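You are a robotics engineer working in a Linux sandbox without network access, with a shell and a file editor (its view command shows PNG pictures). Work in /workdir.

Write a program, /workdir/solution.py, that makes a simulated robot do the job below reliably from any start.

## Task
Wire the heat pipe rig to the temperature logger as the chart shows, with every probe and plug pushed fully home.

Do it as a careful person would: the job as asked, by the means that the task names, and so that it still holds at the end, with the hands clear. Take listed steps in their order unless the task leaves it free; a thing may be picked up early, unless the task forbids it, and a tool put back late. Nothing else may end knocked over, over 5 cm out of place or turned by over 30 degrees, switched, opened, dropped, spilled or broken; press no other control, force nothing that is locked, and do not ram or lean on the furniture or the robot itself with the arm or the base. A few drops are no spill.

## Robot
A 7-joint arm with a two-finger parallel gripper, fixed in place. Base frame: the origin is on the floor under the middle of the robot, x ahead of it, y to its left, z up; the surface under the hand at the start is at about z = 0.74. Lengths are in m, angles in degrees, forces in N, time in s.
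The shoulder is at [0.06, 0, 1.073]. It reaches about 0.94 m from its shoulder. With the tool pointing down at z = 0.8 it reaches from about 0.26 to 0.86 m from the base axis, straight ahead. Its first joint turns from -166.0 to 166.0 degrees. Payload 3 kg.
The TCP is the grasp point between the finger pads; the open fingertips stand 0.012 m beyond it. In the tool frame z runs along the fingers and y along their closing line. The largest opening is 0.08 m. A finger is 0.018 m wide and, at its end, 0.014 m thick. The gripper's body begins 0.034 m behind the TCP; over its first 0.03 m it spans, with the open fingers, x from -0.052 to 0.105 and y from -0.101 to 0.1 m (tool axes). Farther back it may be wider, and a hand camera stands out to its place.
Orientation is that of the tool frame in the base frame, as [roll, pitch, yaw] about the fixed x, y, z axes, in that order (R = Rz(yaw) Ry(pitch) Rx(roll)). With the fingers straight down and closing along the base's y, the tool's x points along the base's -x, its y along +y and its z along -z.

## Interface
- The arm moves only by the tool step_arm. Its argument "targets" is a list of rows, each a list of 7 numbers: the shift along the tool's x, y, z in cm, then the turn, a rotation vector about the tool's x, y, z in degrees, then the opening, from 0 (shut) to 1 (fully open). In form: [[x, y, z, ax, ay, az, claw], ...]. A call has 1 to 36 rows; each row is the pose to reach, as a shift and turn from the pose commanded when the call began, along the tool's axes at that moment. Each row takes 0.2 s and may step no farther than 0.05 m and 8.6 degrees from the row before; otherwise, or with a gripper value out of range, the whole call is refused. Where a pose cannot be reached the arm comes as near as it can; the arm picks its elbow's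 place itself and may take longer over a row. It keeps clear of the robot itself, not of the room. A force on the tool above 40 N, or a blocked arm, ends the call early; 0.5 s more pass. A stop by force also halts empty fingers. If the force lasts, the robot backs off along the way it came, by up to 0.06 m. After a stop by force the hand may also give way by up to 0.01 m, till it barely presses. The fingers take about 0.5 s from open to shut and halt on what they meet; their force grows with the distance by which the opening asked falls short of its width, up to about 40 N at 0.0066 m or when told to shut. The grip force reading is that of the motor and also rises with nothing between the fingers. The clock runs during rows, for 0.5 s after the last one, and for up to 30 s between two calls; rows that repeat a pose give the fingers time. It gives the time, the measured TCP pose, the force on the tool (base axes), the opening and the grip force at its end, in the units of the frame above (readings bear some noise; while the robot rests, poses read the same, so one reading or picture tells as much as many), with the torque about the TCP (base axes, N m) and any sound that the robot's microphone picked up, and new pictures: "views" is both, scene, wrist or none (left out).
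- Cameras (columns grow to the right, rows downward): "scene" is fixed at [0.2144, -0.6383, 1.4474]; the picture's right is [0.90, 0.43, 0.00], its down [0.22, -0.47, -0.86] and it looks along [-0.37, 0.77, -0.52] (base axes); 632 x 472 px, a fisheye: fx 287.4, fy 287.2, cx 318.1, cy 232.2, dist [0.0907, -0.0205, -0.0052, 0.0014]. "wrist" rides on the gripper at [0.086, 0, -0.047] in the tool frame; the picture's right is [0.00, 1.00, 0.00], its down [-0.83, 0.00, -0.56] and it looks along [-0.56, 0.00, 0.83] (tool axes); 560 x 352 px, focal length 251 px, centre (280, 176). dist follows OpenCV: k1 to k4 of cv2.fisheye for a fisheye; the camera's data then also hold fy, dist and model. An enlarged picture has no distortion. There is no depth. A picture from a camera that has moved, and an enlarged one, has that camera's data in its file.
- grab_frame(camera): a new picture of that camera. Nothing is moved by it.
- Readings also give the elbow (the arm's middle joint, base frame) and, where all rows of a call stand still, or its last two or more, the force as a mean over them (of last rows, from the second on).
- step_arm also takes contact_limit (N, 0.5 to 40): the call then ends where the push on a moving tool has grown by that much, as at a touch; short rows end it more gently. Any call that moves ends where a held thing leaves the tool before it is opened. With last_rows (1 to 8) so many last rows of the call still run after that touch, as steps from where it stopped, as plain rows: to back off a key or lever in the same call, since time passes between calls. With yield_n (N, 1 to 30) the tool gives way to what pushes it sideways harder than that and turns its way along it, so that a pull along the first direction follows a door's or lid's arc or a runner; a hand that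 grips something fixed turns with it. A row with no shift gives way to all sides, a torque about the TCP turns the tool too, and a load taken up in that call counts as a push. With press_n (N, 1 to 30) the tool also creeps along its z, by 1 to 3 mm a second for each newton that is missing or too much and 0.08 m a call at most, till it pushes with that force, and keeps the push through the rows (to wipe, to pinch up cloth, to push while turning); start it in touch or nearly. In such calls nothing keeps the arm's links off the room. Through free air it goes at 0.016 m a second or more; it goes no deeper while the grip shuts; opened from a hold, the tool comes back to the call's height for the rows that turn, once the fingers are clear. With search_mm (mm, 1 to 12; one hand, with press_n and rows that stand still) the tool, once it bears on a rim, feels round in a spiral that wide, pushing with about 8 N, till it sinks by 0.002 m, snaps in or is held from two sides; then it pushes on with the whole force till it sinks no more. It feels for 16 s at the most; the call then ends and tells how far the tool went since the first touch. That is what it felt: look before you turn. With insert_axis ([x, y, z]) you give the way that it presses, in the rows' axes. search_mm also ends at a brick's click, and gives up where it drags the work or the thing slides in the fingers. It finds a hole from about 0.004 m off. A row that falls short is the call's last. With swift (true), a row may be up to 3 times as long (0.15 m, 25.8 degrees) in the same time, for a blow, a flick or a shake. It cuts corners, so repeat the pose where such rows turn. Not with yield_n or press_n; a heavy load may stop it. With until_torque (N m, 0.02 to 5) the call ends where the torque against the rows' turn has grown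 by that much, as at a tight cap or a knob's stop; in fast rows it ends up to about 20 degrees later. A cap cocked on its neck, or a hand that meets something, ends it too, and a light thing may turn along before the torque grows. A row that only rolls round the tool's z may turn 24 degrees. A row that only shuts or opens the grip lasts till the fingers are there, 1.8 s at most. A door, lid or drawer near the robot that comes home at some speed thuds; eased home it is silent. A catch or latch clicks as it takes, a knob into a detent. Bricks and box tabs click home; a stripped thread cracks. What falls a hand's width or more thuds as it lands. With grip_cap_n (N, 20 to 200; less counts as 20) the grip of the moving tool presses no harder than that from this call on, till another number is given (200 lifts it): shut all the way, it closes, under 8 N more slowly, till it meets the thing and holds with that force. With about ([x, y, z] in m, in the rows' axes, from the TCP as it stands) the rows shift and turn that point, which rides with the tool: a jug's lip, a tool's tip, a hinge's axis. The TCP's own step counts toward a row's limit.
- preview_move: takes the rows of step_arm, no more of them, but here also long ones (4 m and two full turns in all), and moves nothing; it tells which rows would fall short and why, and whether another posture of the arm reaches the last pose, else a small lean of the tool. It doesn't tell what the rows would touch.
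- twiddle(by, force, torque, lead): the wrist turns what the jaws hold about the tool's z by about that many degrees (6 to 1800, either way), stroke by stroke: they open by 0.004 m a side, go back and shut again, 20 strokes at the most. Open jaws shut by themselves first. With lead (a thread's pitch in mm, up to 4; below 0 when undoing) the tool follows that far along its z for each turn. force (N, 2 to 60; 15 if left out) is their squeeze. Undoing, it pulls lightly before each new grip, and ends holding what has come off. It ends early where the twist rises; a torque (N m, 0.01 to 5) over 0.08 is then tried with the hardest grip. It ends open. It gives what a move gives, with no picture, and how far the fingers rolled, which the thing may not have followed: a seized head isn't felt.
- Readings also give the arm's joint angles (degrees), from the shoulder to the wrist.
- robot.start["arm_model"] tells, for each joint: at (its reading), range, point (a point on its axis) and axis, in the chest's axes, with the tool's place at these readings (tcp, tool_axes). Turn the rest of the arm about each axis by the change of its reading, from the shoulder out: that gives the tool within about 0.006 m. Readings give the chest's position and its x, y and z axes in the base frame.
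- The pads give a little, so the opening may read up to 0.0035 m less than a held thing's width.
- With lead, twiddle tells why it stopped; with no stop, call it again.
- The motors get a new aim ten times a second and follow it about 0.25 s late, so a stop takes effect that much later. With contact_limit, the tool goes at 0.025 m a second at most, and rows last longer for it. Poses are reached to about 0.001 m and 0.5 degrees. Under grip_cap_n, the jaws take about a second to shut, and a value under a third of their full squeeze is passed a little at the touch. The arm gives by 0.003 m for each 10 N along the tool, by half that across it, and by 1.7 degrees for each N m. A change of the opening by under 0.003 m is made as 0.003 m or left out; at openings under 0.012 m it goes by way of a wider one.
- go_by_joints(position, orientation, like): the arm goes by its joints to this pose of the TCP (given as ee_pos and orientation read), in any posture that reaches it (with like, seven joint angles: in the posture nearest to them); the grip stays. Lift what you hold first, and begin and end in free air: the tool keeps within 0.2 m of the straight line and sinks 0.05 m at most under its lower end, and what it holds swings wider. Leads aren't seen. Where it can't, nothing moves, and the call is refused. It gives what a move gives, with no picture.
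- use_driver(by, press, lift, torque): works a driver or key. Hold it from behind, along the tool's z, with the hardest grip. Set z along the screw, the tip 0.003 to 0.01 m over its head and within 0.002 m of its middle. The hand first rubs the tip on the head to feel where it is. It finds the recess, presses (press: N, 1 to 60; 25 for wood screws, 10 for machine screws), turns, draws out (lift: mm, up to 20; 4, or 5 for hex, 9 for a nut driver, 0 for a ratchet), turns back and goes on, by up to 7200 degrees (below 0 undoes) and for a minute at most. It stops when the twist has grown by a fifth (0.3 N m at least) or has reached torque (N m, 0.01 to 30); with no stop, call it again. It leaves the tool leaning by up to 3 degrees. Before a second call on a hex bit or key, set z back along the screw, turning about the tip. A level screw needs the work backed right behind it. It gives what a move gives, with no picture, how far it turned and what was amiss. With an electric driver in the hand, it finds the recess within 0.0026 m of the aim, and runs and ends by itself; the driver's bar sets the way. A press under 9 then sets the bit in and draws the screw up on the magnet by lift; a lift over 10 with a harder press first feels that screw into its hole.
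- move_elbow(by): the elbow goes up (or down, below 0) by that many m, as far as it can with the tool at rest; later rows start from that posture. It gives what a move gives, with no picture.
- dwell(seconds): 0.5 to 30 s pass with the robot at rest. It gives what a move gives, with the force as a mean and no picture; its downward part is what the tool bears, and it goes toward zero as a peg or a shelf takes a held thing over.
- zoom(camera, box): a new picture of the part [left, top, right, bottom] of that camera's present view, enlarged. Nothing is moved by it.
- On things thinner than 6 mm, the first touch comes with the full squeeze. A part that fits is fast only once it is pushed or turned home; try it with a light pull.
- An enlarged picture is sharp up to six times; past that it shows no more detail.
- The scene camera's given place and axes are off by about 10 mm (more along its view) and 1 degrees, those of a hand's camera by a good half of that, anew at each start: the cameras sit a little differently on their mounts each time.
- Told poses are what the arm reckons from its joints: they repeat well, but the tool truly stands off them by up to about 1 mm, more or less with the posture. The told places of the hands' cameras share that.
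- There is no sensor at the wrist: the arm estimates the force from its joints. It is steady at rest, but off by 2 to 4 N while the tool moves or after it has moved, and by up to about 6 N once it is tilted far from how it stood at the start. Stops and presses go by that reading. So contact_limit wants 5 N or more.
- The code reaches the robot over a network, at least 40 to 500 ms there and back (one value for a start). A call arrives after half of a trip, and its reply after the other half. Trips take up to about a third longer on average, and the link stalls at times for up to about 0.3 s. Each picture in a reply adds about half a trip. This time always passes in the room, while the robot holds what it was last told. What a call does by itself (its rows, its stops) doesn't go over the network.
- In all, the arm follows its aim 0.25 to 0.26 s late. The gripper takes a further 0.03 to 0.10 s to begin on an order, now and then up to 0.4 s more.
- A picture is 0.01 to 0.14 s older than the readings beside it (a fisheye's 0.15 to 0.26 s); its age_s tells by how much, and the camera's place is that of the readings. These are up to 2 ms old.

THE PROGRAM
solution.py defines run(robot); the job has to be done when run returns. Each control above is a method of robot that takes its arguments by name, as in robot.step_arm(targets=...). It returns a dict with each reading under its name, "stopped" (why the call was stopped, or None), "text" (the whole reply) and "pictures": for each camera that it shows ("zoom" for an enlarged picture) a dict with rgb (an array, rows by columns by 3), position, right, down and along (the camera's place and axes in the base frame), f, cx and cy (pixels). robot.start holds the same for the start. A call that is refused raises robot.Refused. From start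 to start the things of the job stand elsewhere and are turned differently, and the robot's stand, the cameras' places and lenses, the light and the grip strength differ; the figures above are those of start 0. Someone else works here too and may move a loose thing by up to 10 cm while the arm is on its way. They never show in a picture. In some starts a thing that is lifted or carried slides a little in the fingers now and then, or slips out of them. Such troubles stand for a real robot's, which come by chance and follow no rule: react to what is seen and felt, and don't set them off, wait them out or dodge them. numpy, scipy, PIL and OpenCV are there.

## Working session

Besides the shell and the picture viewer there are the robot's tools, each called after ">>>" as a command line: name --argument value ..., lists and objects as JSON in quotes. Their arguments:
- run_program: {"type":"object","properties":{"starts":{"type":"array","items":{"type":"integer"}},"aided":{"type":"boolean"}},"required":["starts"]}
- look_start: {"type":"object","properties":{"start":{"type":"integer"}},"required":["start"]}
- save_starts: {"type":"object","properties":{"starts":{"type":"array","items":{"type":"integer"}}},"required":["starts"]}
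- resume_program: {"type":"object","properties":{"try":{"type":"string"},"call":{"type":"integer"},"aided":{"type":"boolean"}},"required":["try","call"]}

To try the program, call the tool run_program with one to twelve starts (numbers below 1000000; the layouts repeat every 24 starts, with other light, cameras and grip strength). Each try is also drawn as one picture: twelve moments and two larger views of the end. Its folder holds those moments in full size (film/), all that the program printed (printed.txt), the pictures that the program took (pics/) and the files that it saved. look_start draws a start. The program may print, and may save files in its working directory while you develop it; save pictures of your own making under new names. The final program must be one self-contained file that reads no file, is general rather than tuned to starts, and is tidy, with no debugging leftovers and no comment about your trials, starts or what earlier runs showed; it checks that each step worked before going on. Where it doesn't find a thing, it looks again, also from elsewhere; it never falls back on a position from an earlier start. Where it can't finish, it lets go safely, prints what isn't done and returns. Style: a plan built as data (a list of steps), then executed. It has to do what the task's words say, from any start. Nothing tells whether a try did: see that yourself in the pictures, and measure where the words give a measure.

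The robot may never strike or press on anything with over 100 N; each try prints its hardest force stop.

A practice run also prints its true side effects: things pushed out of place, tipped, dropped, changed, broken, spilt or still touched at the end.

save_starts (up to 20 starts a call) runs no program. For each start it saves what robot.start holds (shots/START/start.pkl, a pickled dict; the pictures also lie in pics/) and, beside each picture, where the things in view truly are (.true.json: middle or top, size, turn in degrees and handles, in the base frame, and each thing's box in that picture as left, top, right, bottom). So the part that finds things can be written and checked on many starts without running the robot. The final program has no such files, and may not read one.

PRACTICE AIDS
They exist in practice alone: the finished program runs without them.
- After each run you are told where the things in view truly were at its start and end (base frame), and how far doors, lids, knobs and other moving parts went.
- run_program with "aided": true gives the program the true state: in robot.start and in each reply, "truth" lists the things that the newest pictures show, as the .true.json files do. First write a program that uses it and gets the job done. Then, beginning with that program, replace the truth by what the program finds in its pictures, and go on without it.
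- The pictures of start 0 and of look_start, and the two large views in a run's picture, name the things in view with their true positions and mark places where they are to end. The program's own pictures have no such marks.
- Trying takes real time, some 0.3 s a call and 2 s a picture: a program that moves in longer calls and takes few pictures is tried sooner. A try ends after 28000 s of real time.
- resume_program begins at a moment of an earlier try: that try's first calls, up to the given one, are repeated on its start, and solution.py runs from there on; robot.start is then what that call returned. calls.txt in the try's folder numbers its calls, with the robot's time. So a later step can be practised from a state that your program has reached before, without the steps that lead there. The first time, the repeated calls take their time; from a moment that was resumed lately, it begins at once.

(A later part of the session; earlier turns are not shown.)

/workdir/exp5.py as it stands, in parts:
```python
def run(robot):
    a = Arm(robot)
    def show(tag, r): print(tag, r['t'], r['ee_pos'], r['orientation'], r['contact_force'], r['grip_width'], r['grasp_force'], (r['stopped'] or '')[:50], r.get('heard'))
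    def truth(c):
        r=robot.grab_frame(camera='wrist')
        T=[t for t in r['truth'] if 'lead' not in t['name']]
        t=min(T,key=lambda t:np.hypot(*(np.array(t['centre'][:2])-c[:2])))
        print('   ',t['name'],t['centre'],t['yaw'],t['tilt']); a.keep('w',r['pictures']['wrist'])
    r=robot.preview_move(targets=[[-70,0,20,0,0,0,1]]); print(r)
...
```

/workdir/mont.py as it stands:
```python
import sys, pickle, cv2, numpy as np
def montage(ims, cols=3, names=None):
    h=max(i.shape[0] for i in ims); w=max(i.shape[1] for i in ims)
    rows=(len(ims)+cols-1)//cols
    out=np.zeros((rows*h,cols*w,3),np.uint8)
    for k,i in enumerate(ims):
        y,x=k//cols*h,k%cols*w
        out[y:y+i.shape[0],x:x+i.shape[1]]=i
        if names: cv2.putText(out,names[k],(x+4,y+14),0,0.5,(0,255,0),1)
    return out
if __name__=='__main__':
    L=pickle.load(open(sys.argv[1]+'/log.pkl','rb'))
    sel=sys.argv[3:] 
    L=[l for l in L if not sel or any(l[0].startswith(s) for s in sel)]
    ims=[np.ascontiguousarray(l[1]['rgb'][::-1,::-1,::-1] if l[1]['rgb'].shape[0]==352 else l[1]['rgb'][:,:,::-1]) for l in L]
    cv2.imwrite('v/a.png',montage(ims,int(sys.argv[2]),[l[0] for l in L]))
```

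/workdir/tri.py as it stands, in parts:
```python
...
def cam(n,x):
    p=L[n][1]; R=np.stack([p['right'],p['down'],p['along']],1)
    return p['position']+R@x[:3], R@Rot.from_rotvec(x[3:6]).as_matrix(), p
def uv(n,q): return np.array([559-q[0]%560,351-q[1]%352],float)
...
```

>>> run_program --starts '[6]' --aided true

```text
start 6: the program ran to its end; ended at 102 s after 79 calls; force stops 0; side effects: none; picture: runs/007_start6/film.png
truly, at the start (base frame, m): heater lead middle [0.716, -0.228, 0.743]; red plug middle [0.691, 0.03, 0.748], turned 5.0 degrees; red plug middle [0.74, -0.487, 0.748], turned -175.0 degrees; thermocouple lead middle [0.644, -0.136, 0.743]; steel probe middle [0.643, 0.126, 0.748], turned 0.0 degrees; yellow plug middle [0.645, -0.398, 0.748], turned -180.0 degrees; thermocouple lead middle [0.583, -0.181, 0.743]; steel probe middle [0.58, 0.081, 0.748], turned 1.0 degrees; yellow plug middle [0.586, -0.443, 0.748], turned -179.0 degrees; thermocouple lead middle [0.544, -0.255, 0.743]; steel probe middle [0.532, 0.006, 0.748], turned 3.0 degrees; yellow plug middle [0.556, -0.517, 0.748], turned -177.0 degrees; thermocouple lead middle [0.496, -0.114, 0.743]; steel probe middle [0.494, 0.148, 0.748], turned 0.0 degrees; yellow plug middle [0.499, -0.376, 0.748], turned -179.0 degrees
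truly, at the end (base frame, m): heater lead middle [0.704, -0.227, 0.743]; red plug middle [0.678, 0.031, 0.748], turned 10.0 degrees; red plug middle [0.702, -0.486, 0.748], turned -179.0 degrees; thermocouple lead middle [0.613, -0.138, 0.743]; steel probe middle [0.604, 0.123, 0.748], turned 6.0 degrees; yellow plug middle [0.607, -0.398, 0.748], turned -180.0 degrees; thermocouple lead middle [0.58, -0.181, 0.743]; steel probe middle [0.572, 0.081, 0.748], turned 4.0 degrees; yellow plug middle [0.568, -0.442, 0.748], turned 174.0 degrees; thermocouple lead middle [0.544, -0.255, 0.743]; steel probe middle [0.532, 0.006, 0.748], turned 3.0 degrees; yellow plug middle [0.556, -0.517, 0.748], turned -177.0 degrees; thermocouple lead middle [0.496, -0.114, 0.743]; steel probe middle [0.494, 0.148, 0.748], turned 0.0 degrees; yellow plug middle [0.499, -0.376, 0.748], turned -179.0 degrees; wiring chart middle [0.987, -0.146, 0.918], turned -83.0 degrees
0.748] -177.0 90
up 21.5 [0.716, -0.486, 0.7869] [-179.9, 30.1, -174.8] [-0.9, -1.1, 0.4] 0.0291 43.2  None
back 22.8 [0.6868, -0.4859, 0.7871] [-179.9, 30.1, -174.8] [-0.6, 0.1, -0.7] 0.0291 42.5  None
    red plug [0.702, -0.485, 0.777] -177.0 90
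dn 24.9 [0.6869, -0.486, 0.7585] [-179.8, 30.1, -174.8] [-0.3, 0.9, 1.1] 0.0291 43.1  None
    red plug [0.702, -0.486, 0.748] -179.0 90
down 36.8 [0.6348, 0.1243, 0.7609] [-180.0, 23.2, -179.9] [-3.0, 0.9, 0.2] 0.0441 0.2  None
    steel probe [0.643, 0.126, 0.748] 0.0 90
shut 38.5 [0.6348, 0.124, 0.7613] [-180.0, 23.2, -179.9] [-3.0, 0.7, 1.9] 0.0289 43.0  None
    steel probe [0.644, 0.126, 0.748] 2.0 90
up 39.9 [0.6249, 0.1242, 0.7908] [-180.0, 23.2, -179.9] [-2.8, 1.2, -1.2] 0.0289 42.9  None
back 41.1 [0.5951, 0.1241, 0.7908] [-180.0, 23.2, -179.9] [0.4, -0.6, 0.3] 0.0289 43.2  None
    steel probe [0.604, 0.126, 0.778] 2.0 91
dn 43.2 [0.5947, 0.1239, 0.7616] [-180.0, 23.2, -179.9] [-1.5, -0.1, 2.0] 0.0289 42.9  None
    steel probe [0.604, 0.126, 0.748] 2.0 90
down 54.7 [0.6444, -0.3963, 0.7645] [-180.0, 23.2, -179.9] [-0.9, -0.7, 2.5] 0.0439 0.1  None
    yellow plug [0.646, -0.394, 0.748] 179.0 90
shut 56.5 [0.6448, -0.3958, 0.7648] [-180.0, 23.1, -179.8] [-1.4, 0.5, 2.7] 0.0287 42.6  None
    yellow plug [0.647, -0.398, 0.748] -180.0 90
up 57.9 [0.6348, -0.3962, 0.7938] [-180.0, 23.0, -179.8] [-0.9, -0.7, 0.0] 0.0287 42.8  None
back 59.1 [0.6055, -0.3958, 0.7941] [-180.0, 23.0, -179.8] [-0.4, 2.3, -1.9] 0.0287 42.8  None
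    yellow plug [0.607, -0.398, 0.777] -180.0 90
dn 61.2 [0.6052, -0.3959, 0.7649] [-180.0, 23.0, -179.9] [-1.1, -0.6, 1.1] 0.0287 43.0  None
    yellow plug [0.607, -0.398, 0.748] -180.0 90
press 71.5 [0.5855, 0.0792, 0.7707] [179.9, 23.0, -179.9] [-3.5, 0.9, 9.1] 0.0 33.0  None
    steel probe [0.579, 0.08, 0.748] 1.0 90
drag 73.7 [0.5364, 0.0791, 0.7687] [179.9, 23.0, -179.9] [-0.1, 0.4, 0.3] 0.0 33.3  None
    steel probe [0.572, 0.08, 0.748] 5.0 90
press 82.7 [0.592, -0.4411, 0.7705] [180.0, 23.1, -179.8] [-0.1, 0.9, 4.0] 0.0 33.1  None
    yellow plug [0.586, -0.443, 0.748] -179.0 90
drag 84.9 [0.5413, -0.4409, 0.7682] [179.9, 23.0, -179.9] [-0.7, 0.9, 1.1] 0.0 32.7  None
    yellow plug [0.568, -0.442, 0.748] 174.0 90
press 94.0 [0.6971, 0.0284, 0.7705] [179.9, 23.1, -179.8] [-1.1, 0.7, 5.3] 0.0 32.7  None
    red plug [0.691, 0.031, 0.748] 6.0 90
drag 96.1 [0.6468, 0.028, 0.7683] [179.9, 23.0, -179.9] [-1.5, -0.3, -0.2] 0.0 33.1  None
    red plug [0.678, 0.031, 0.748] 10.0 90
```

```bash
cd /workdir; d=$(ls -d runs/* | tail -1); cut -c1-600 $d/printed.txt ; python3 mont.py $d 4; python3 -c "
import cv2; im=cv2.imread('v/a.png'); cv2.imwrite('v/a.png',cv2.resize(im,None,fx=0.75,fy=0.75,interpolation=cv2.INTER_AREA))"
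```

```text
{'stopped': None, 'text': 'would fall short: row 1 (row 1: the arm is stretched; short by 0.322 m and 0.0 degrees; no clear posture reaches the last pose from here)', 'would fall short': 'row 1 (row 1: the arm is stretched; short by 0.322 m and 0.0 degrees; no clear posture reaches the last pose from here)', 'truth': [{'name': 'heater lead', 'centre': [0.716, -0.228, 0.743], 'corners': [[0.738, -0.464, 0.748], [0.693, 0.008, 0.748], [0.693, 0.008, 0.748], [0.738, -0.464, 0.748]], 'top_z': 0.748}, {'name': 'red plug', 'centre': [0.691, 0.03, 0.748], 'size': [0.016, 0.016, 0.05], 'yaw': 5.0, 'ti
{'stopped': None, 'text': 'every row is in reach', 'every row is in reach': '', 'truth': [{'name': 'heater lead', 'centre': [0.716, -0.228, 0.743], 'corners': [[0.738, -0.464, 0.748], [0.693, 0.008, 0.748], [0.693, 0.008, 0.748], [0.738, -0.464, 0.748]], 'top_z': 0.748}, {'name': 'red plug', 'centre': [0.691, 0.03, 0.748], 'size': [0.016, 0.016, 0.05], 'yaw': 5.0, 'tilt': 90, 'foot_top_z': [0.74, 0.756]}, {'name': 'red plug', 'centre': [0.74, -0.487, 0.748], 'size': [0.016, 0.016, 0.05], 'yaw': -175.0, 'tilt': 90, 'foot_top_z': [0.74, 0.756]}, {'name': 'thermocouple lead', 'centre': [0.644, -0
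down 18.4 [0.7265, -0.4861, 0.7572] [-179.9, 30.1, -174.8] [-2.0, 0.7, 1.8] 0.0441 0.2  None
    red plug [0.74, -0.487, 0.748] -175.0 90
shut 20.2 [0.7263, -0.4859, 0.7575] [-180.0, 30.1, -174.8] [-1.8, 1.0, 2.6] 0.0291 43.2  None
    red plug [0.741, -0.485, 0.748] -177.0 90
up 21.5 [0.716, -0.486, 0.7869] [-179.9, 30.1, -174.8] [-0.9, -1.1, 0.4] 0.0291 43.2  None
back 22.8 [0.6868, -0.4859, 0.7871] [-179.9, 30.1, -174.8] [-0.6, 0.1, -0.7] 0.0291 42.5  None
    red plug [0.702, -0.485, 0.777] -177.0 90
dn 24.9 [0.6869, -0.486, 0.7585] [-179.8, 30.1, -174.8] [-0.3, 0.9, 1.1] 0.0291 43.1  None
    red plug [0.702, -0.486, 0.748] -179.0 90
down 36.8 [0.6348, 0.1243, 0.7609] [-180.0, 23.2, -179.9] [-3.0, 0.9, 0.2] 0.0441 0.2  None
    steel probe [0.643, 0.126, 0.748] 0.0 90
shut 38.5 [0.6348, 0.124, 0.7613] [-180.0, 23.2, -179.9] [-3.0, 0.7, 1.9] 0.0289 43.0  None
    steel probe [0.644, 0.126, 0.748] 2.0 90
up 39.9 [0.6249, 0.1242, 0.7908] [-180.0, 23.2, -179.9] [-2.8, 1.2, -1.2] 0.0289 42.9  None
back 41.1 [0.5951, 0.1241, 0.7908] [-180.0, 23.2, -179.9] [0.4, -0.6, 0.3] 0.0289 43.2  None
    steel probe [0.604, 0.126, 0.778] 2.0 91
dn 43.2 [0.5947, 0.1239, 0.7616] [-180.0, 23.2, -179.9] [-1.5, -0.1, 2.0] 0.0289 42.9  None
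    steel probe [0.604, 0.126, 0.748] 2.0 90
down 54.7 [0.6444, -0.3963, 0.7645] [-180.0, 23.2, -179.9] [-0.9, -0.7, 2.5] 0.0439 0.1  None
    yellow plug [0.646, -0.394, 0.748] 179.0 90
shut 56.5 [0.6448, -0.3958, 0.7648] [-180.0, 23.1, -179.8] [-1.4, 0.5, 2.7] 0.0287 42.6  None
    yellow plug [0.647, -0.398, 0.748] -180.0 90
up 57.9 [0.6348, -0.3962, 0.7938] [-180.0, 23.0, -179.8] [-0.9, -0.7, 0.0] 0.0287 42.8  None
back 59.1 [0.6055, -0.3958, 0.7941] [-180.0, 23.0, -179.8] [-0.4, 2.3, -1.9] 0.0287 42.8  None
    yellow plug [0.607, -0.398, 0.777] -180.0 90
dn 61.2 [0.6052, -0.3959, 0.7649] [-180.0, 23.0, -179.9] [-1.1, -0.6, 1.1] 0.0287 43.0  None
    yellow plug [0.607, -0.398, 0.748] -180.0 90
press 71.5 [0.5855, 0.0792, 0.7707] [179.9, 23.0, -179.9] [-3.5, 0.9, 9.1] 0.0 33.0  None
    steel probe [0.579, 0.08, 0.748] 1.0 90
drag 73.7 [0.5364, 0.0791, 0.7687] [179.9, 23.0, -179.9] [-0.1, 0.4, 0.3] 0.0 33.3  None
    steel probe [0.572, 0.08, 0.748] 5.0 90
press 82.7 [0.592, -0.4411, 0.7705] [180.0, 23.1, -179.8] [-0.1, 0.9, 4.0] 0.0 33.1  None
    yellow plug [0.586, -0.443, 0.748] -179.0 90
drag 84.9 [0.5413, -0.4409, 0.7682] [179.9, 23.0, -179.9] [-0.7, 0.9, 1.1] 0.0 32.7  None
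    yellow plug [0.568, -0.442, 0.748] 174.0 90
press 94.0 [0.6971, 0.0284, 0.7705] [179.9, 23.1, -179.8] [-1.1, 0.7, 5.3] 0.0 32.7  None
    red plug [0.691, 0.031, 0.748] 6.0 90
drag 96.1 [0.6468, 0.028, 0.7683] [179.9, 23.0, -179.9] [-1.5, -0.3, -0.2] 0.0 33.1  None
    red plug [0.678, 0.031, 0.748] 10.0 90
```

View /workdir/v/a.png

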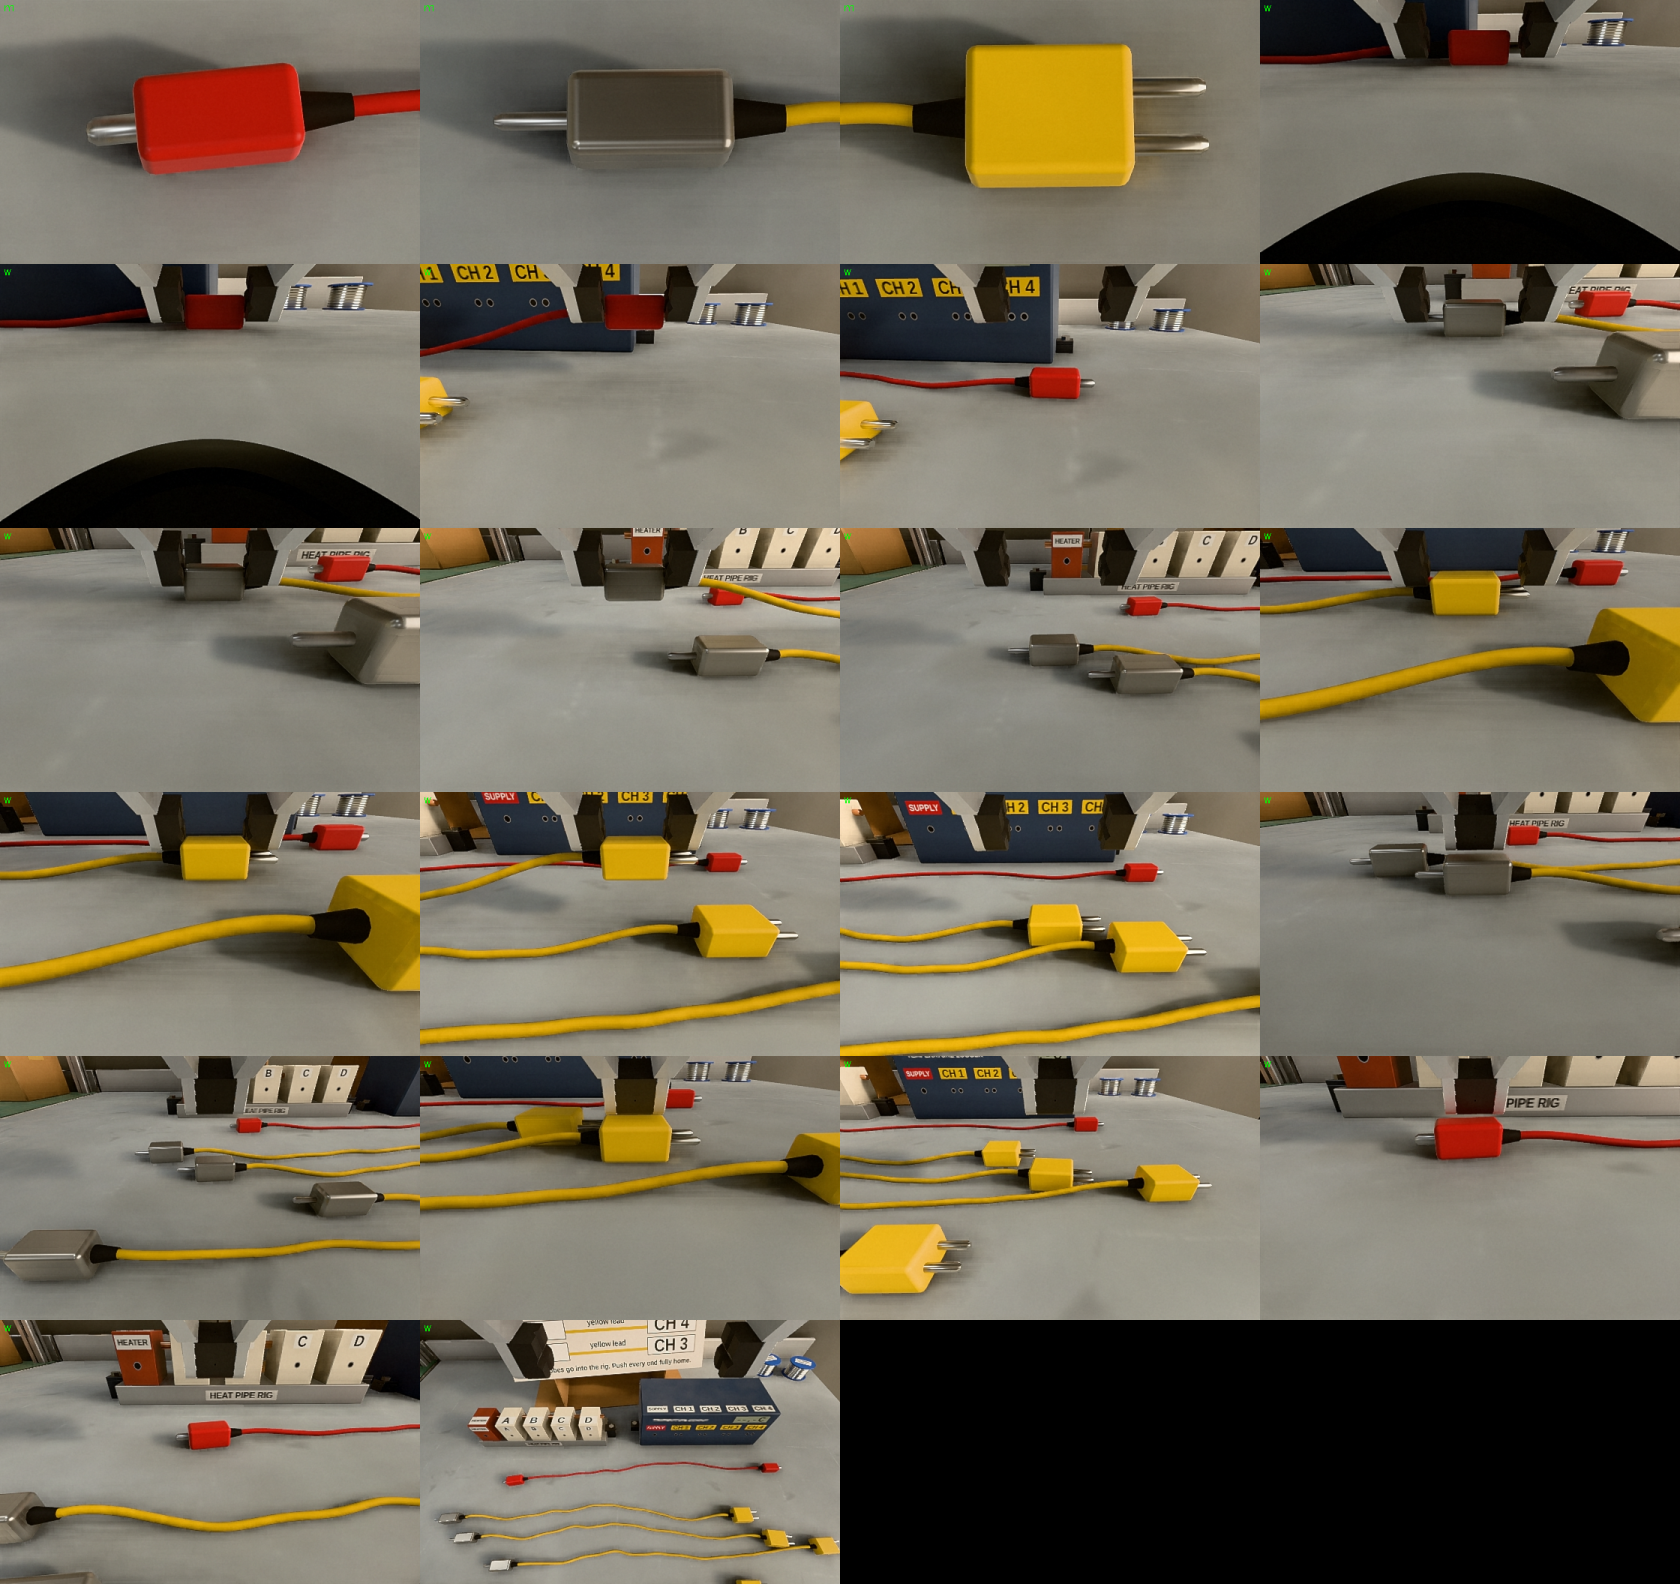

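```bash
mkdir -p /workdir/src; cd /workdir; cat > src/a_base.py <<'EOF'
"""Wires the heat pipe rig to the temperature logger as the chart shows.

Lengths are in metres and angles in degrees. A pose of the hand is (x, y, z, heading, tilt):
the hand camera faces the heading, and the fingers lean toward it by the tilt.
"""
import itertools
from dataclasses import dataclass, field, replace

import cv2
import numpy as np
from scipy.optimize import least_squares, linear_sum_assignment
from scipy.spatial.transform import Rotation

UP = np.array([0.0, 0.0, 1.0])
NOMINAL_TABLE = 0.74

# The hand.
SHOULDER = np.array([0.06, 0.0, 1.073])
CAMERA_IN_TOOL = np.array([0.086, 0.0, -0.047])
CAMERA_LEAN = 34.0
FINGERS_FROM_ROW = 262          # the fingers show below this row of the wrist picture
FULL_OPENING = 0.08

# The rig and the logger.
SOCKET_HEIGHT = 0.042
LABEL_HEIGHT = 0.064            # of the logger's coloured labels
LOGGER_PITCH = 0.05
RIG_PITCH = 0.055
PIN_SPACING = 0.011


class Trouble(Exception):
    """A step did not work as it should."""


def direction(heading):
    a = np.radians(heading)
    return np.stack([np.cos(a), np.sin(a), np.zeros_like(a)], -1)


def bearing(vector):
    return float(np.degrees(np.arctan2(vector[1], vector[0])))


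def wrap(angle):
    return (angle + 180.0) % 360.0 - 180.0


def ramp(value, low, high):
    return np.clip((value - low) / (high - low), 0.0, 1.0)


def grid(*axes):
    """All combinations of the given values, one to a row."""
    return np.stack(np.meshgrid(*axes, indexing="ij"), -1).reshape(-1, len(axes))


def span(half, step):
    count = int(round(half / step))
    return np.arange(-count, count + 1) * step


def blur(image, sigma):
    return cv2.GaussianBlur(image, (0, 0), sigma)


def sample(image, pixels, outside=0.0):
    """The image's values at an array of (column, row) places."""
    flat = np.asarray(pixels, np.float32).reshape(-1, 2)
    padded = np.pad(flat, ((0, -len(flat) % 1024), (0, 0))).reshape(-1, 1024, 2)
    values = cv2.remap(image, padded, None, cv2.INTER_LINEAR, borderValue=(outside,) * 4)
    values = values.reshape((-1,) + image.shape[2:])[:len(flat)]
    return values.reshape(pixels.shape[:-1] + image.shape[2:])


def tool_axes(heading, tilt):
    turn = Rotation.from_euler("ZY", [heading, -tilt], degrees=True)
    return turn.as_matrix() @ np.diag([-1.0, 1.0, -1.0])


def pose(position, heading, tilt):
    return np.array([*position, heading, tilt], float)


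def camera_pose(target, heading, lean, distance):
    """The pose whose camera looks at the target from that far, leaning so much from plumb."""
    tilt = lean - CAMERA_LEAN
    sight = direction(heading) * np.sin(np.radians(lean)) - UP * np.cos(np.radians(lean))
    return pose(target - distance * sight - tool_axes(heading, tilt) @ CAMERA_IN_TOOL, heading, tilt)


def spare_reach(goal):
    """How much farther the arm could stretch at this pose."""
    along = tool_axes(*goal[3:])[:, 2]
    flange = goal[:3] - 0.21 * along - SHOULDER
    axial = flange @ along
    return 0.719 - np.hypot(axial, np.linalg.norm(flange - axial * along) - 0.088)


# ---------------------------------------------------------------- pictures

class View:
    """A white-balanced picture and its pinhole camera."""

    def __init__(self, rgb, position, axes, focal, centre):
        self.rgb, self.position, self.axes = rgb, position, axes
        self.focal, self.centre = focal, np.asarray(centre, float)

    def remounted(self, mount):
        """The view with its camera shifted and turned, along and about its own axes."""
        return View(self.rgb, self.position + self.axes @ mount[:3],
                    self.axes @ Rotation.from_rotvec(mount[3:]).as_matrix(), self.focal, self.centre)

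    def project(self, points):
        local = (points - self.position) @ self.axes
        return local[..., :2] / np.maximum(local[..., 2:], 1e-4) * self.focal + self.centre

    def on_level(self, pixels, height):
        """Where the rays through these pixels meet the level plane at that height."""
        flat = (np.asarray(pixels, float) - self.centre) / self.focal
        rays = flat @ self.axes[:, :2].T + self.axes[:, 2]
        return self.position + rays * (height - self.position[2]) / np.minimum(rays[..., 2:], -1e-3)

    def shows(self, points, margin=1):
        pixels = self.project(points)
        return np.all((pixels >= margin) & (pixels < np.array(self.rgb.shape[1::-1]) - margin - 1), -1)

    def scale_at(self, point):
        """Pixels to the metre at that point."""
        return self.focal / ((point - self.position) @ self.axes[:, 2])


def grey(rgb):
    return rgb.mean(-1)


def yellowness(rgb):
    r, g, b = np.moveaxis(rgb, -1, 0)
    return ramp((g - b) / (g + 8), 0.2, 0.55) * ramp(g / (r + 4), 0.5, 0.65) * ramp(r, 25, 45)


def redness(rgb):
    r, g, b = np.moveaxis(rgb, -1, 0)
    return ramp((r - np.maximum(g, b)) / (r + 8), 0.3, 0.6) * ramp(r, 25, 45)


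def white_balance(pixels):
    """The gains that make the commonest pale colour among these pixels grey."""
    pixels = pixels.reshape(-1, 3).astype(np.float32)
    pale = pixels[(pixels.min(1) > 0.55 * pixels.max(1)) & (pixels.min(1) > 30) & (pixels.max(1) < 250)]
    if len(pale) < 100:
        return np.ones(3, np.float32)
    return 1 / np.median(pale / pale.mean(1, keepdims=True), 0)


def blobs(mask, least=1):
    """The centres of a mask's patches, the largest first."""
    _, _, stats, centres = cv2.connectedComponentsWithStats(mask.astype(np.uint8))
    areas = stats[1:, cv2.CC_STAT_AREA]
    order = np.argsort(-areas)
    return centres[1:][order[areas[order] >= least]]


class Camera:
    """The hand camera, with what is known of its mount and its colour cast."""

    def __init__(self, robot):
        self.robot = robot
        self.mount = np.zeros(6)
        self.gains = None
        self.whole = None

    def view(self, picture):
        gains = white_balance(picture["rgb"]) if self.gains is None else self.gains
        axes = np.stack([picture["right"], picture["down"], picture["along"]], 1)
        centre = (picture["cx"] - 0.5, picture["cy"] - 0.5)
        told = View(picture["rgb"].astype(np.float32) * gains, np.array(picture["position"], float),
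                    Rotation.from_matrix(axes).as_matrix(), picture["f"], centre)
        return told.remounted(self.mount)

    def look(self):
        return self.view(self.robot.grab_frame(camera="wrist")["pictures"]["wrist"])

    def zoom(self, box):
        box = [int(round(edge)) for edge in box]
        return self.view(self.robot.zoom(camera="wrist", box=box)["pictures"]["zoom"])

    def look_at(self, arm, points):
        """The most enlarged picture that holds all these points."""
        lens = self.robot.start["pictures"]["wrist"]
        size = np.array(lens["rgb"].shape[1::-1], float)
        local = ((points - arm.position) @ arm.axes - CAMERA_IN_TOOL) @ camera_axes_in_tool()
        local = (local - self.mount[:3]) @ Rotation.from_rotvec(self.mount[3:]).as_matrix()
        pixels = local[:, :2] / np.maximum(local[:, 2:], 1e-3) * lens["f"] + [lens["cx"], lens["cy"]]
        low, high = pixels.min(0), pixels.max(0)
        extent = size * np.clip(np.max((high - low) / size), 1 / 6, 1)
        corner = np.clip((low + high - extent) / 2, 0, size - extent)
        return self.zoom([*corner, *(corner + extent)])


def camera_axes_in_tool():
    s, c = np.sin(np.radians(CAMERA_LEAN)), np.cos(np.radians(CAMERA_LEAN))
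    return np.array([[0, 1, 0], [-c, 0, -s], [-s, 0, c]]).T


# ---------------------------------------------------------------- the arm

class Arm:
    """Moves the hand through poses, keeping track of what it was last told."""

    def __init__(self, robot):
        self.robot = robot
        self.reading = robot.start
        self.opening = min(FULL_OPENING, robot.start["grip_width"])
        self.take_reading_as_aim()

    @property
    def position(self):
        return np.array(self.reading["ee_pos"], float)

    @property
    def axes(self):
        return Rotation.from_euler("xyz", self.reading["orientation"], degrees=True).as_matrix()

    @property
    def width(self):
        return self.reading["grip_width"]

    def take_reading_as_aim(self):
        self.aim_position, self.aim_axes = self.position, self.axes
        heading = bearing(self.aim_axes[:, 1]) - 90
        tilt = np.degrees(np.arctan2(self.aim_axes[:, 2] @ direction(heading), -self.aim_axes[2, 2]))
        self.aim = pose(self.position, heading, tilt)

    @staticmethod
    def unwound(goal):
        """The pose with its heading written the way round that the wrist can turn."""
        middle = bearing(goal[:2] - SHOULDER[:2]) + 45
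        return pose(goal[:3], middle + wrap(goal[3] - middle), goal[4])

    def go(self, *goals, speed=0.22, opening=None, **options):
        """Goes through the poses on straight lines. Tells whether it got there unstopped."""
        if opening is not None:
            self.opening = opening
        path, last = [], self.unwound(self.aim)
        for goal in map(self.unwound, goals):
            rows = max(np.linalg.norm(goal[:3] - last[:3]) / (0.2 * speed), np.linalg.norm(goal[3:] - last[3:]) / 8)
            path += list(np.linspace(last, goal, int(rows) + 2)[1:])
            last = goal
        path.append(last)
        while path:
            turns = np.abs(np.array(path)[:36, 3] - path[0][3])
            count = len(turns) if turns.max() < 150 else int(np.argmax(turns >= 150))
            if not self.send(path[:count], options):
                return False
            path = path[count:]
        return True

    def send(self, path, options):
        rows = []
        for step in path:
            shift = (step[:3] - self.aim_position) @ self.aim_axes * 100
            turn = Rotation.from_matrix(self.aim_axes.T @ tool_axes(*step[3:])).as_rotvec(degrees=True)
            rows.append([*shift.tolist(), *turn.tolist(), self.opening / FULL_OPENING])
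        self.reading = self.robot.step_arm(targets=rows, views="none", **options)
        if self.reading["stopped"] or np.linalg.norm(self.position - path[-1][:3]) > 0.015:
            self.take_reading_as_aim()
            return False
        self.aim, self.aim_position, self.aim_axes = path[-1], path[-1][:3], tool_axes(*path[-1][3:])
        return True

    def shifted(self, shift):
        return pose(self.aim[:3] + shift, *self.aim[3:])

    def at_height(self, z):
        return self.shifted(UP * (z - self.aim[2]))

    def travel(self, goal, clear_height, **options):
        """Rises to the height, crosses over and comes down on the goal."""
        goals = [pose([*goal[:2], max(goal[2], clear_height)], *goal[3:]), goal]
        if self.aim[2] < clear_height:
            goals.insert(0, self.at_height(clear_height))
        if not self.go(*goals, **options):
            raise Trouble("the arm was held up on its way")
EOF
cat > src/b_units.py <<'EOF'


# ---------------------------------------------------------------- the rig and the logger

@dataclass(frozen=True)
class Unit:
    """The rig or the logger: a box with a row of five sockets in its upright front face."""
    name: str
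    pitch: float
    holes: tuple                # (place along the face, radius of the dark bore)
    extent: tuple               # half width, depth, height
    middle: np.ndarray = None   # of the middle socket's mouth
    heading: float = 0.0        # the way a plug goes in

    def point(self, along, out=0.0, up=0.0):
        """From the middle socket: to the right along the face, out in front of it, and up."""
        along, out, up = (np.asarray(v, float)[..., None] for v in (along, out, up))
        return self.middle + along * direction(self.heading - 90) - out * direction(self.heading) + up * UP

    def local(self, points):
        offset = points - self.middle
        return offset @ direction(self.heading - 90), -offset @ direction(self.heading)

    def socket(self, index):
        return self.point((index - 2) * self.pitch)

    def hole_points(self):
        return self.point([along for along, _ in self.holes])


LOGGER = Unit("logger", LOGGER_PITCH, ((-2 * LOGGER_PITCH, 0.003),) + tuple(
    (i * LOGGER_PITCH + side * PIN_SPACING / 2, 0.0024) for i in range(-1, 3) for side in (-1, 1)), (0.13, 0.11, 0.1))
RIG = Unit("rig", RIG_PITCH, ((-2 * RIG_PITCH, 0.003),) + tuple(
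    (i * RIG_PITCH, 0.0022) for i in range(-1, 3)), (0.14, 0.07, 0.072))


def best_fit(score, start, stages):
    """Coarse-to-fine grid search; each stage lists the offsets to try for each parameter."""
    best, value = np.asarray(start, float), -np.inf
    for stage in stages:
        tried = best + grid(*stage)
        values = score(tried)
        best, value = tried[np.argmax(values)], float(values.max())
    return best, value


def placed(poses, model):
    """The model's (ahead, left, z) points set down at each (x, y, heading)."""
    ahead, left = direction(poses[:, 2])[:, None], direction(poses[:, 2] + 90)[:, None]
    origin = np.c_[poses[:, :2], np.zeros(len(poses))][:, None]
    return origin + model[:, :1] * ahead + model[:, 1:2] * left + model[:, 2:] * UP


def spot_logger(view):
    """The logger, known by one red and four yellow labels in a row on a dark face; or None."""
    height = NOMINAL_TABLE + LABEL_HEIGHT
    red, yellow = redness(view.rgb), yellowness(view.rgb)
    r, _, b = np.moveaxis(view.rgb, -1, 0)
    navy = ramp((b - r) / (b + 8), 0.05, 0.25).astype(np.float32)
    patch = grid([0.0], span(0.016, 0.004), height + span(0.004, 0.004))
    labels = [patch - [0, i * LOGGER_PITCH, 0] for i in range(5)]
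    gaps = grid([0.0], -(np.arange(4) + 0.5) * LOGGER_PITCH, height + span(0.004, 0.004))
    below = grid([0.0], -0.1 + span(0.11, 0.01), height - np.array([0.014, 0.03, 0.04]))

    def score(poses):
        def mean(image, model):
            return sample(image, view.project(placed(poses, model))).mean(1)
        parts = [mean(red, labels[0])] + [mean(yellow, label) for label in labels[1:]] + [mean(navy, below)]
        facing = np.sum((poses[:, :2] - view.position[:2]) * direction(poses[:, 2])[:, :2], 1) > 0.02
        return (np.prod(parts, 0) ** (1 / 6) - 0.5 * mean(yellow, gaps)) * facing

    fits = [best_fit(score, [*seed[:2], 0], [([0], [0], np.arange(0, 360, 1.5)),
                                             (span(0.009, 0.003), span(0.009, 0.003), span(3, 0.75))])
            for seed in view.on_level(blobs(blur(red, 1.0) > 0.2, 3)[:30], height)]
    (x, y, heading), value = max(fits, key=lambda fit: fit[1], default=((0, 0, 0), 0))
    if value < 0.25:
        return None
    supply = np.array([x, y, NOMINAL_TABLE + SOCKET_HEIGHT])
    return replace(LOGGER, middle=supply + 2 * LOGGER_PITCH * direction(heading - 90), heading=wrap(heading))


def spot_rig(view, logger):
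    """The rig, known by a rust-red block and four pale ones, each with a dark hole; or None."""
    height = logger.middle[2]
    light = np.log(grey(view.rgb) + 10)
    red = redness(view.rgb)
    around = np.array([[0, 0.008, 0], [0, -0.008, 0], [0, 0, 0.008], [0, 0, -0.008],
                       [0, 0.014, -0.01], [0, -0.014, -0.01]])
    holes = np.array([[0, -i * RIG_PITCH, height] for i in range(5)])

    def score(poses):
        def values(image, model):
            return sample(image, view.project(placed(poses, model)))
        rims = values(light, (holes[1:, None] + around).reshape(-1, 3)).reshape(len(poses), 4, -1)
        darker = np.clip(rims.min(2) - values(light, holes[1:]), -0.1, 0.6)
        return darker.mean(1) * values(red, holes[0] + around).mean(1)

    seeds = view.on_level(blobs(blur(red, 1.5) > 0.5, 40)[:8], height)
    fits = [best_fit(score, [*seed[:2], logger.heading],
                     [(span(0.05, 0.002), span(0.05, 0.002), span(12, 1.0)),
                      (span(0.002, 0.0005), span(0.002, 0.0005), span(1, 0.25))])
            for seed in seeds if abs(logger.local(seed)[1]) < 0.15]
    (x, y, heading), value = max(fits, key=lambda fit: fit[1], default=((0, 0, 0), 0))
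    if value < 0.15:
        return None
    return replace(RIG, middle=np.array([x, y, height]) + 2 * RIG_PITCH * direction(heading - 90), heading=heading)


def find_holes(view, unit, slack):
    """{hole's index: pixel} for the unit's open holes, which may lie off by the slack."""
    step = 0.00025
    along, up = span(unit.extent[0] + slack, step), -span(slack + 0.008, step)
    face = unit.point(along[None], 0, up[:, None])
    light = np.log(grey(sample(view.rgb, view.project(face))) + 10)
    radii = np.hypot(*np.meshgrid(span(0.005, step), span(0.005, step)))
    reach, near = int(slack / step), int(0.002 / step)
    responses, columns = [], []
    for place, bore in unit.holes:
        inner, rim = radii < 0.75 * bore, (radii > 1.05 * bore) & (radii < bore + 0.0013)
        kernel = (rim / rim.sum() - inner / inner.sum()).astype(np.float32)
        responses.append(cv2.filter2D(light, -1, kernel) * view.shows(face, 8))
        columns.append(int(np.argmin(np.abs(along - place))))
    row = len(up) // 2
    windows = [np.clip(response[row - reach:row + reach + 1, column - reach:column + reach + 1], 0, 0.5)
               for response, column in zip(responses, columns)]
    down, right = np.unravel_index(np.argmax(blur(sum(windows), 3)), windows[0].shape)
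    found = {}
    for index, (response, column) in enumerate(zip(responses, columns)):
        top, left = row + down - reach - 2 * near, column + right - reach - 2 * near
        window = response[top:top + 4 * near + 1, left:left + 4 * near + 1]
        peak = np.array(np.unravel_index(np.argmax(window), window.shape))
        if window.max() > 0.2 and np.abs(peak - 2 * near).max() < 1.6 * near:
            weights = np.maximum(window - 0.6 * window.max(), 0)
            j, i = (np.indices(window.shape) * weights).sum((1, 2)) / weights.sum()
            found[index] = view.project(unit.point(along[left] + i * step, 0, up[top] - j * step))
    return found


def adjust(units, sightings):
    """Fits the units' places and the camera's mount to the holes seen: (units, mount, error)."""
    def moved(x):
        return [replace(unit, middle=np.array([*(unit.middle[:2] + x[7 + 3 * k:9 + 3 * k]), units[0].middle[2] + x[6]]),
                        heading=unit.heading + np.degrees(x[9 + 3 * k])) for k, unit in enumerate(units)]

    def misses(x):
        holes = [unit.hole_points() for unit in moved(x)]
        return np.concatenate([
            (view.remounted(x[:6]).project(holes[k][index]) - pixel) / view.scale_at(holes[k][index])
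            for view, k, found in sightings for index, pixel in found.items()])

    def residuals(x):
        table = units[0].middle[2] + x[6] - SOCKET_HEIGHT
        return np.r_[misses(x) / 0.0003, x[:3] / 0.005, x[3:6] / 0.012, (table - NOMINAL_TABLE) / 0.003]

    x = least_squares(residuals, np.zeros(7 + 3 * len(units)), loss="soft_l1", x_scale=0.001).x
    return moved(x), x[:6], float(np.sqrt(np.mean(misses(x) ** 2)))
EOF
cat > t1.py <<'EOF'
import pickle, time
exec(open('src/a_base.py').read()+open('src/b_units.py').read())
cam=Camera(None)
for i in range(24):
    d=pickle.load(open(f'shots/{i}/start.pkl','rb'))
    t=time.time(); v=cam.view(d['pictures']['wrist']); lg=spot_logger(v)
    rg=spot_rig(v,lg) if lg else None
    print(i, lg and (lg.middle.round(3), round(lg.heading,1)), rg and (np.round(lg.local(rg.middle),3), round(rg.heading-lg.heading,1)), round(time.time()-t,1))
L={l[0]:l for l in pickle.load(open('runs/003_start6/log.pkl','rb'))}
v=cam.view(L['chart'][1]); lg=spot_logger(v); rg=spot_rig(v,lg); print(lg,rg)
S=[]
for n in L:
    if n=='scene': continue
    v=cam.view(L[n][1])
    for k,u in enumerate((rg,lg)):
        f=find_holes(v,u,0.01)
        print(n,u.name,list(f))
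        if len(f)>=3: S.append((v,k,f))
print(adjust([rg,lg],S))
EOF
python3 t1.py
```

```text
0 None None 0.2
1 (array([0.825, 0.112, 0.782]), np.float64(46.5)) (array([-0.341, -0.005]), np.float64(-1.0)) 1.4
2 (array([0.85 , 0.146, 0.782]), np.float64(46.5)) None 0.6
3 (array([0.875, 0.169, 0.782]), np.float64(42.8)) None 0.5
4 (array([0.819, 0.184, 0.782]), np.float64(45.0)) (array([-0.339, -0.   ]), np.float64(0.2)) 0.8
5 None None 0.1
6 (array([ 0.78 , -0.36 ,  0.782]), np.float64(-1.5)) (array([-0.355,  0.013]), np.float64(2.2)) 0.8
7 (array([0.754, 0.252, 0.782]), np.float64(44.2)) (array([-0.34 , -0.001]), np.float64(0.2)) 0.8
8 (array([0.799, 0.239, 0.782]), np.float64(45.0)) None 0.5
9 (array([ 0.757, -0.345,  0.782]), np.float64(0.0)) (array([-0.336, -0.002]), np.float64(1.0)) 1.3
10 None None 0.1
11 None None 0.2
12 (array([ 0.682, -0.455,  0.782]), np.float64(-0.8)) (array([-0.354,  0.004]), np.float64(0.8)) 0.9
13 (array([0.85 , 0.16 , 0.782]), np.float64(43.5)) (array([-0.342,  0.003]), np.float64(0.5)) 1.0
14 (array([0.815, 0.184, 0.782]), np.float64(45.0)) None 0.5
15 (array([0.753, 0.197, 0.782]), np.float64(46.5)) (array([-0.338, -0.005]), np.float64(-1.0)) 0.7
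16 (array([0.828, 0.263, 0.782]), np.float64(45.0)) (array([-0.343,  0.003]), np.float64(1.0)) 1.4
17 (array([0.78 , 0.212, 0.782]), np.float64(44.2)) None 0.3
18 (array([0.779, 0.221, 0.782]), np.float64(44.2)) (array([-0.347,  0.001]), np.float64(0.0)) 1.1
19 (array([0.789, 0.217, 0.782]), np.float64(44.2)) (array([-0.344,  0.002]), np.float64(1.0)) 0.5
20 (array([0.462, 0.684, 0.782]), np.float64(89.2)) None 0.7
21 None None 0.2
22 (array([0.862, 0.156, 0.782]), np.float64(44.2)) None 0.6
23 (array([0.816, 0.194, 0.782]), np.float64(45.8)) (array([-0.343, -0.004]), np.float64(-0.5)) 1.2
Unit(name='logger', pitch=0.05, holes=((-0.1, 0.003), (-0.0555, 0.0024), (-0.044500000000000005, 0.0024), (-0.0055, 0.0024), (0.0055, 0.0024), (0.044500000000000005, 0.0024), (0.0555, 0.0024), (0.0945, 0.0024), (0.10550000000000001, 0.0024)), extent=(0.13, 0.11, 0.1), middle=array([ 0.77346545, -0.35799229,  0.782     ]), heading=np.float64(0.75)) Unit(name='rig', pitch=0.055, holes=((-0.11, 0.003), (-0.055, 0.0022), (0.0, 0.0022), (0.055, 0.0022), (0.11, 0.0022)), extent=(0.14, 0.07, 0.072), middle=array([ 0.76976668, -0.00406514,  0.782     ]), heading=np.float64(1.0))
top rig [0, 1, 2, 3, 4]
top logger [0, 1, 2, 3, 4, 5, 6]
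topz rig [0, 1, 2, 3, 4]
topz logger [0, 1, 2, 3, 4, 5, 6]
topz2 rig [2, 3, 4]
topz2 logger [0, 1, 2, 3, 4, 5, 6]
topz3 rig []
topz3 logger []
v0 rig [0, 1, 2, 3]
v0 logger [0]
z0 rig [1, 2, 3]
z0 logger []
v1 rig [1, 2, 3]
v1 logger [0, 1, 2, 3]
z1 rig [3, 4]
z1 logger [0]
v2 rig [3, 4]
v2 logger [0, 1, 2, 3, 8]
z2 rig []
z2 logger [0, 1, 2, 3]
v3 rig []
v3 logger [5, 6, 7, 8]
z3 rig []
z3 logger [1, 2, 3, 4, 5, 6]
v4 rig [4]
v4 logger [1, 2, 3, 4, 5, 6, 7, 8]
z4 rig []
z4 logger []
v5 rig [0, 1, 2, 3, 4]
v5 logger [0, 1, 2, 3, 4]
z5 rig []
z5 logger []
chart rig [0, 1, 2, 3, 4]
chart logger [0, 1, 2, 3, 4]
([Unit(name='rig', pitch=0.055, holes=((-0.11, 0.003), (-0.055, 0.0022), (0.0, 0.0022), (0.055, 0.0022), (0.11, 0.0022)), extent=(0.14, 0.07, 0.072), middle=array([ 0.764928  , -0.00746851,  0.78144097]), heading=np.float64(-0.005103141303407055)), Unit(name='logger', pitch=0.05, holes=((-0.1, 0.003), (-0.0555, 0.0024), (-0.044500000000000005, 0.0024), (-0.0055, 0.0024), (0.0055, 0.0024), (0.044500000000000005, 0.0024), (0.0555, 0.0024), (0.0945, 0.0024), (0.10550000000000001, 0.0024)), extent=(0.13, 0.11, 0.1), middle=array([ 0.76487308, -0.35239697,  0.78144097]), heading=np.float64(0.0681165134581434))], array([-0.00040315, -0.00095832,  0.00521919,  0.01301838, -0.00271023,
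        0.00545136]), 0.0009373066206336361)
```

```bash
cd /workdir; cat > src/dev_rec.py <<'EOF'


# ---- development recorder (not part of the final program)
import pickle as _pickle, sys as _sys, traceback as _tb
class _Rec:
    def __init__(s, robot):
        s._r = robot; s.start = robot.start; s.Refused = robot.Refused; s.log = [('start', [], {}, robot.start)]
    def __getattr__(s, name):
        f = getattr(s._r, name)
        def call(**kw):
            st = [x.name for x in _tb.extract_stack()[:-1] if 'solution' in x.filename]
            r = f(**kw); s.log.append((name, st, kw, r)); return r
        return call
NOTES = []
def note(tag, **kw):
    NOTES.append((len(_REC.log), tag, kw))
_run = run
def run(robot):
    global _REC
    _REC = _Rec(robot)
    try:
        _run(_REC)
    finally:
        _pickle.dump(_REC.log, open('rec.pkl', 'wb'))
EOF
cat > exp6.py <<'EOF'

def run(robot):
    arm, camera = Arm(robot), Camera(robot)
    arm.opening = FULL_OPENING
    logger = spot_logger(camera.view(robot.start["pictures"]["wrist"]))
    here = bearing(arm.position)
    for b in sorted((15, -35, 65, -85, 115), key=lambda b: abs(b - 15)):
        if logger: break
        arm.travel(pose(0.42 * direction(b) + 1.1 * UP, b, 10), 1.1)
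        logger = spot_logger(camera.look())
    print('coarse', logger.middle, logger.heading)
    arm.travel(camera_pose(logger.point(-0.17), logger.heading, 50, 0.42), 1.0)
    v = camera.look(); logger = spot_logger(v); rig = spot_rig(v, logger)
    print('front', logger.middle, logger.heading, rig.middle, rig.heading)
    camera.gains = white_balance(sample(v.rgb / white_balance(robot.log[-1][3]['pictures']['wrist']['rgb']), v.project(logger.point(*grid(span(0.25, 0.01) - 0.17, 0.1 + span(0.08, 0.01), [-SOCKET_HEIGHT]).T))))
    print('gains', camera.gains)
    arm.go(camera_pose(logger.point(-0.2, -0.17, 0.13), logger.heading, 72, 0.55))
    camera.look(); camera.look_at(arm, logger.point(*grid([-0.45, 0.05], [-0.1, -0.24], [0.04, 0.3]).T))
    units, raw = [rig, logger], []
    for k, turn, lean in ((1, 25, 58), (1, -25, 58), (0, 40, 55), (0, 0, 28), (0, -40, 55), (0, 0, 70)):
        u = units[k]; goal = camera_pose(u.middle, u.heading + turn, lean, 0.21)
        print('view', k, turn, lean, round(spare_reach(goal), 3))
        if spare_reach(goal) < 0.01: continue
        arm.go(goal)
        raw.append((camera.look_at(arm, u.point(*grid([-0.14, 0.14], [0], [-0.02, 0.035]).T)), k))
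    S = [(v, k, find_holes(v, units[k], 0.012)) for v, k in raw]
    fit, mount, err = adjust(units, S); print([len(s[2]) for s in S], mount, err)
    S = [(v, k, find_holes(v.remounted(mount), fit[k], 0.002)) for v, k in raw]
    fit, mount, err = adjust(fit, S); print([len(s[2]) for s in S], mount, err)
    rig, logger = fit; camera.mount = mount
    print('FIT', rig.middle, rig.heading, logger.middle, logger.heading, logger.local(rig.middle))
    arm.travel(camera_pose(logger.point(-0.15, 0.145, -SOCKET_HEIGHT), logger.heading, 14, 0.515), 1.0)
    camera.look()
    for i in range(3):
        for j in range(2):
            camera.zoom([i * 186.6, 60 + j * 112, i * 186.6 + 187, 60 + j * 112 + 117])
EOF
cat src/a_base.py src/b_units.py exp6.py src/dev_rec.py > solution.py
```

```text
(no output)
```

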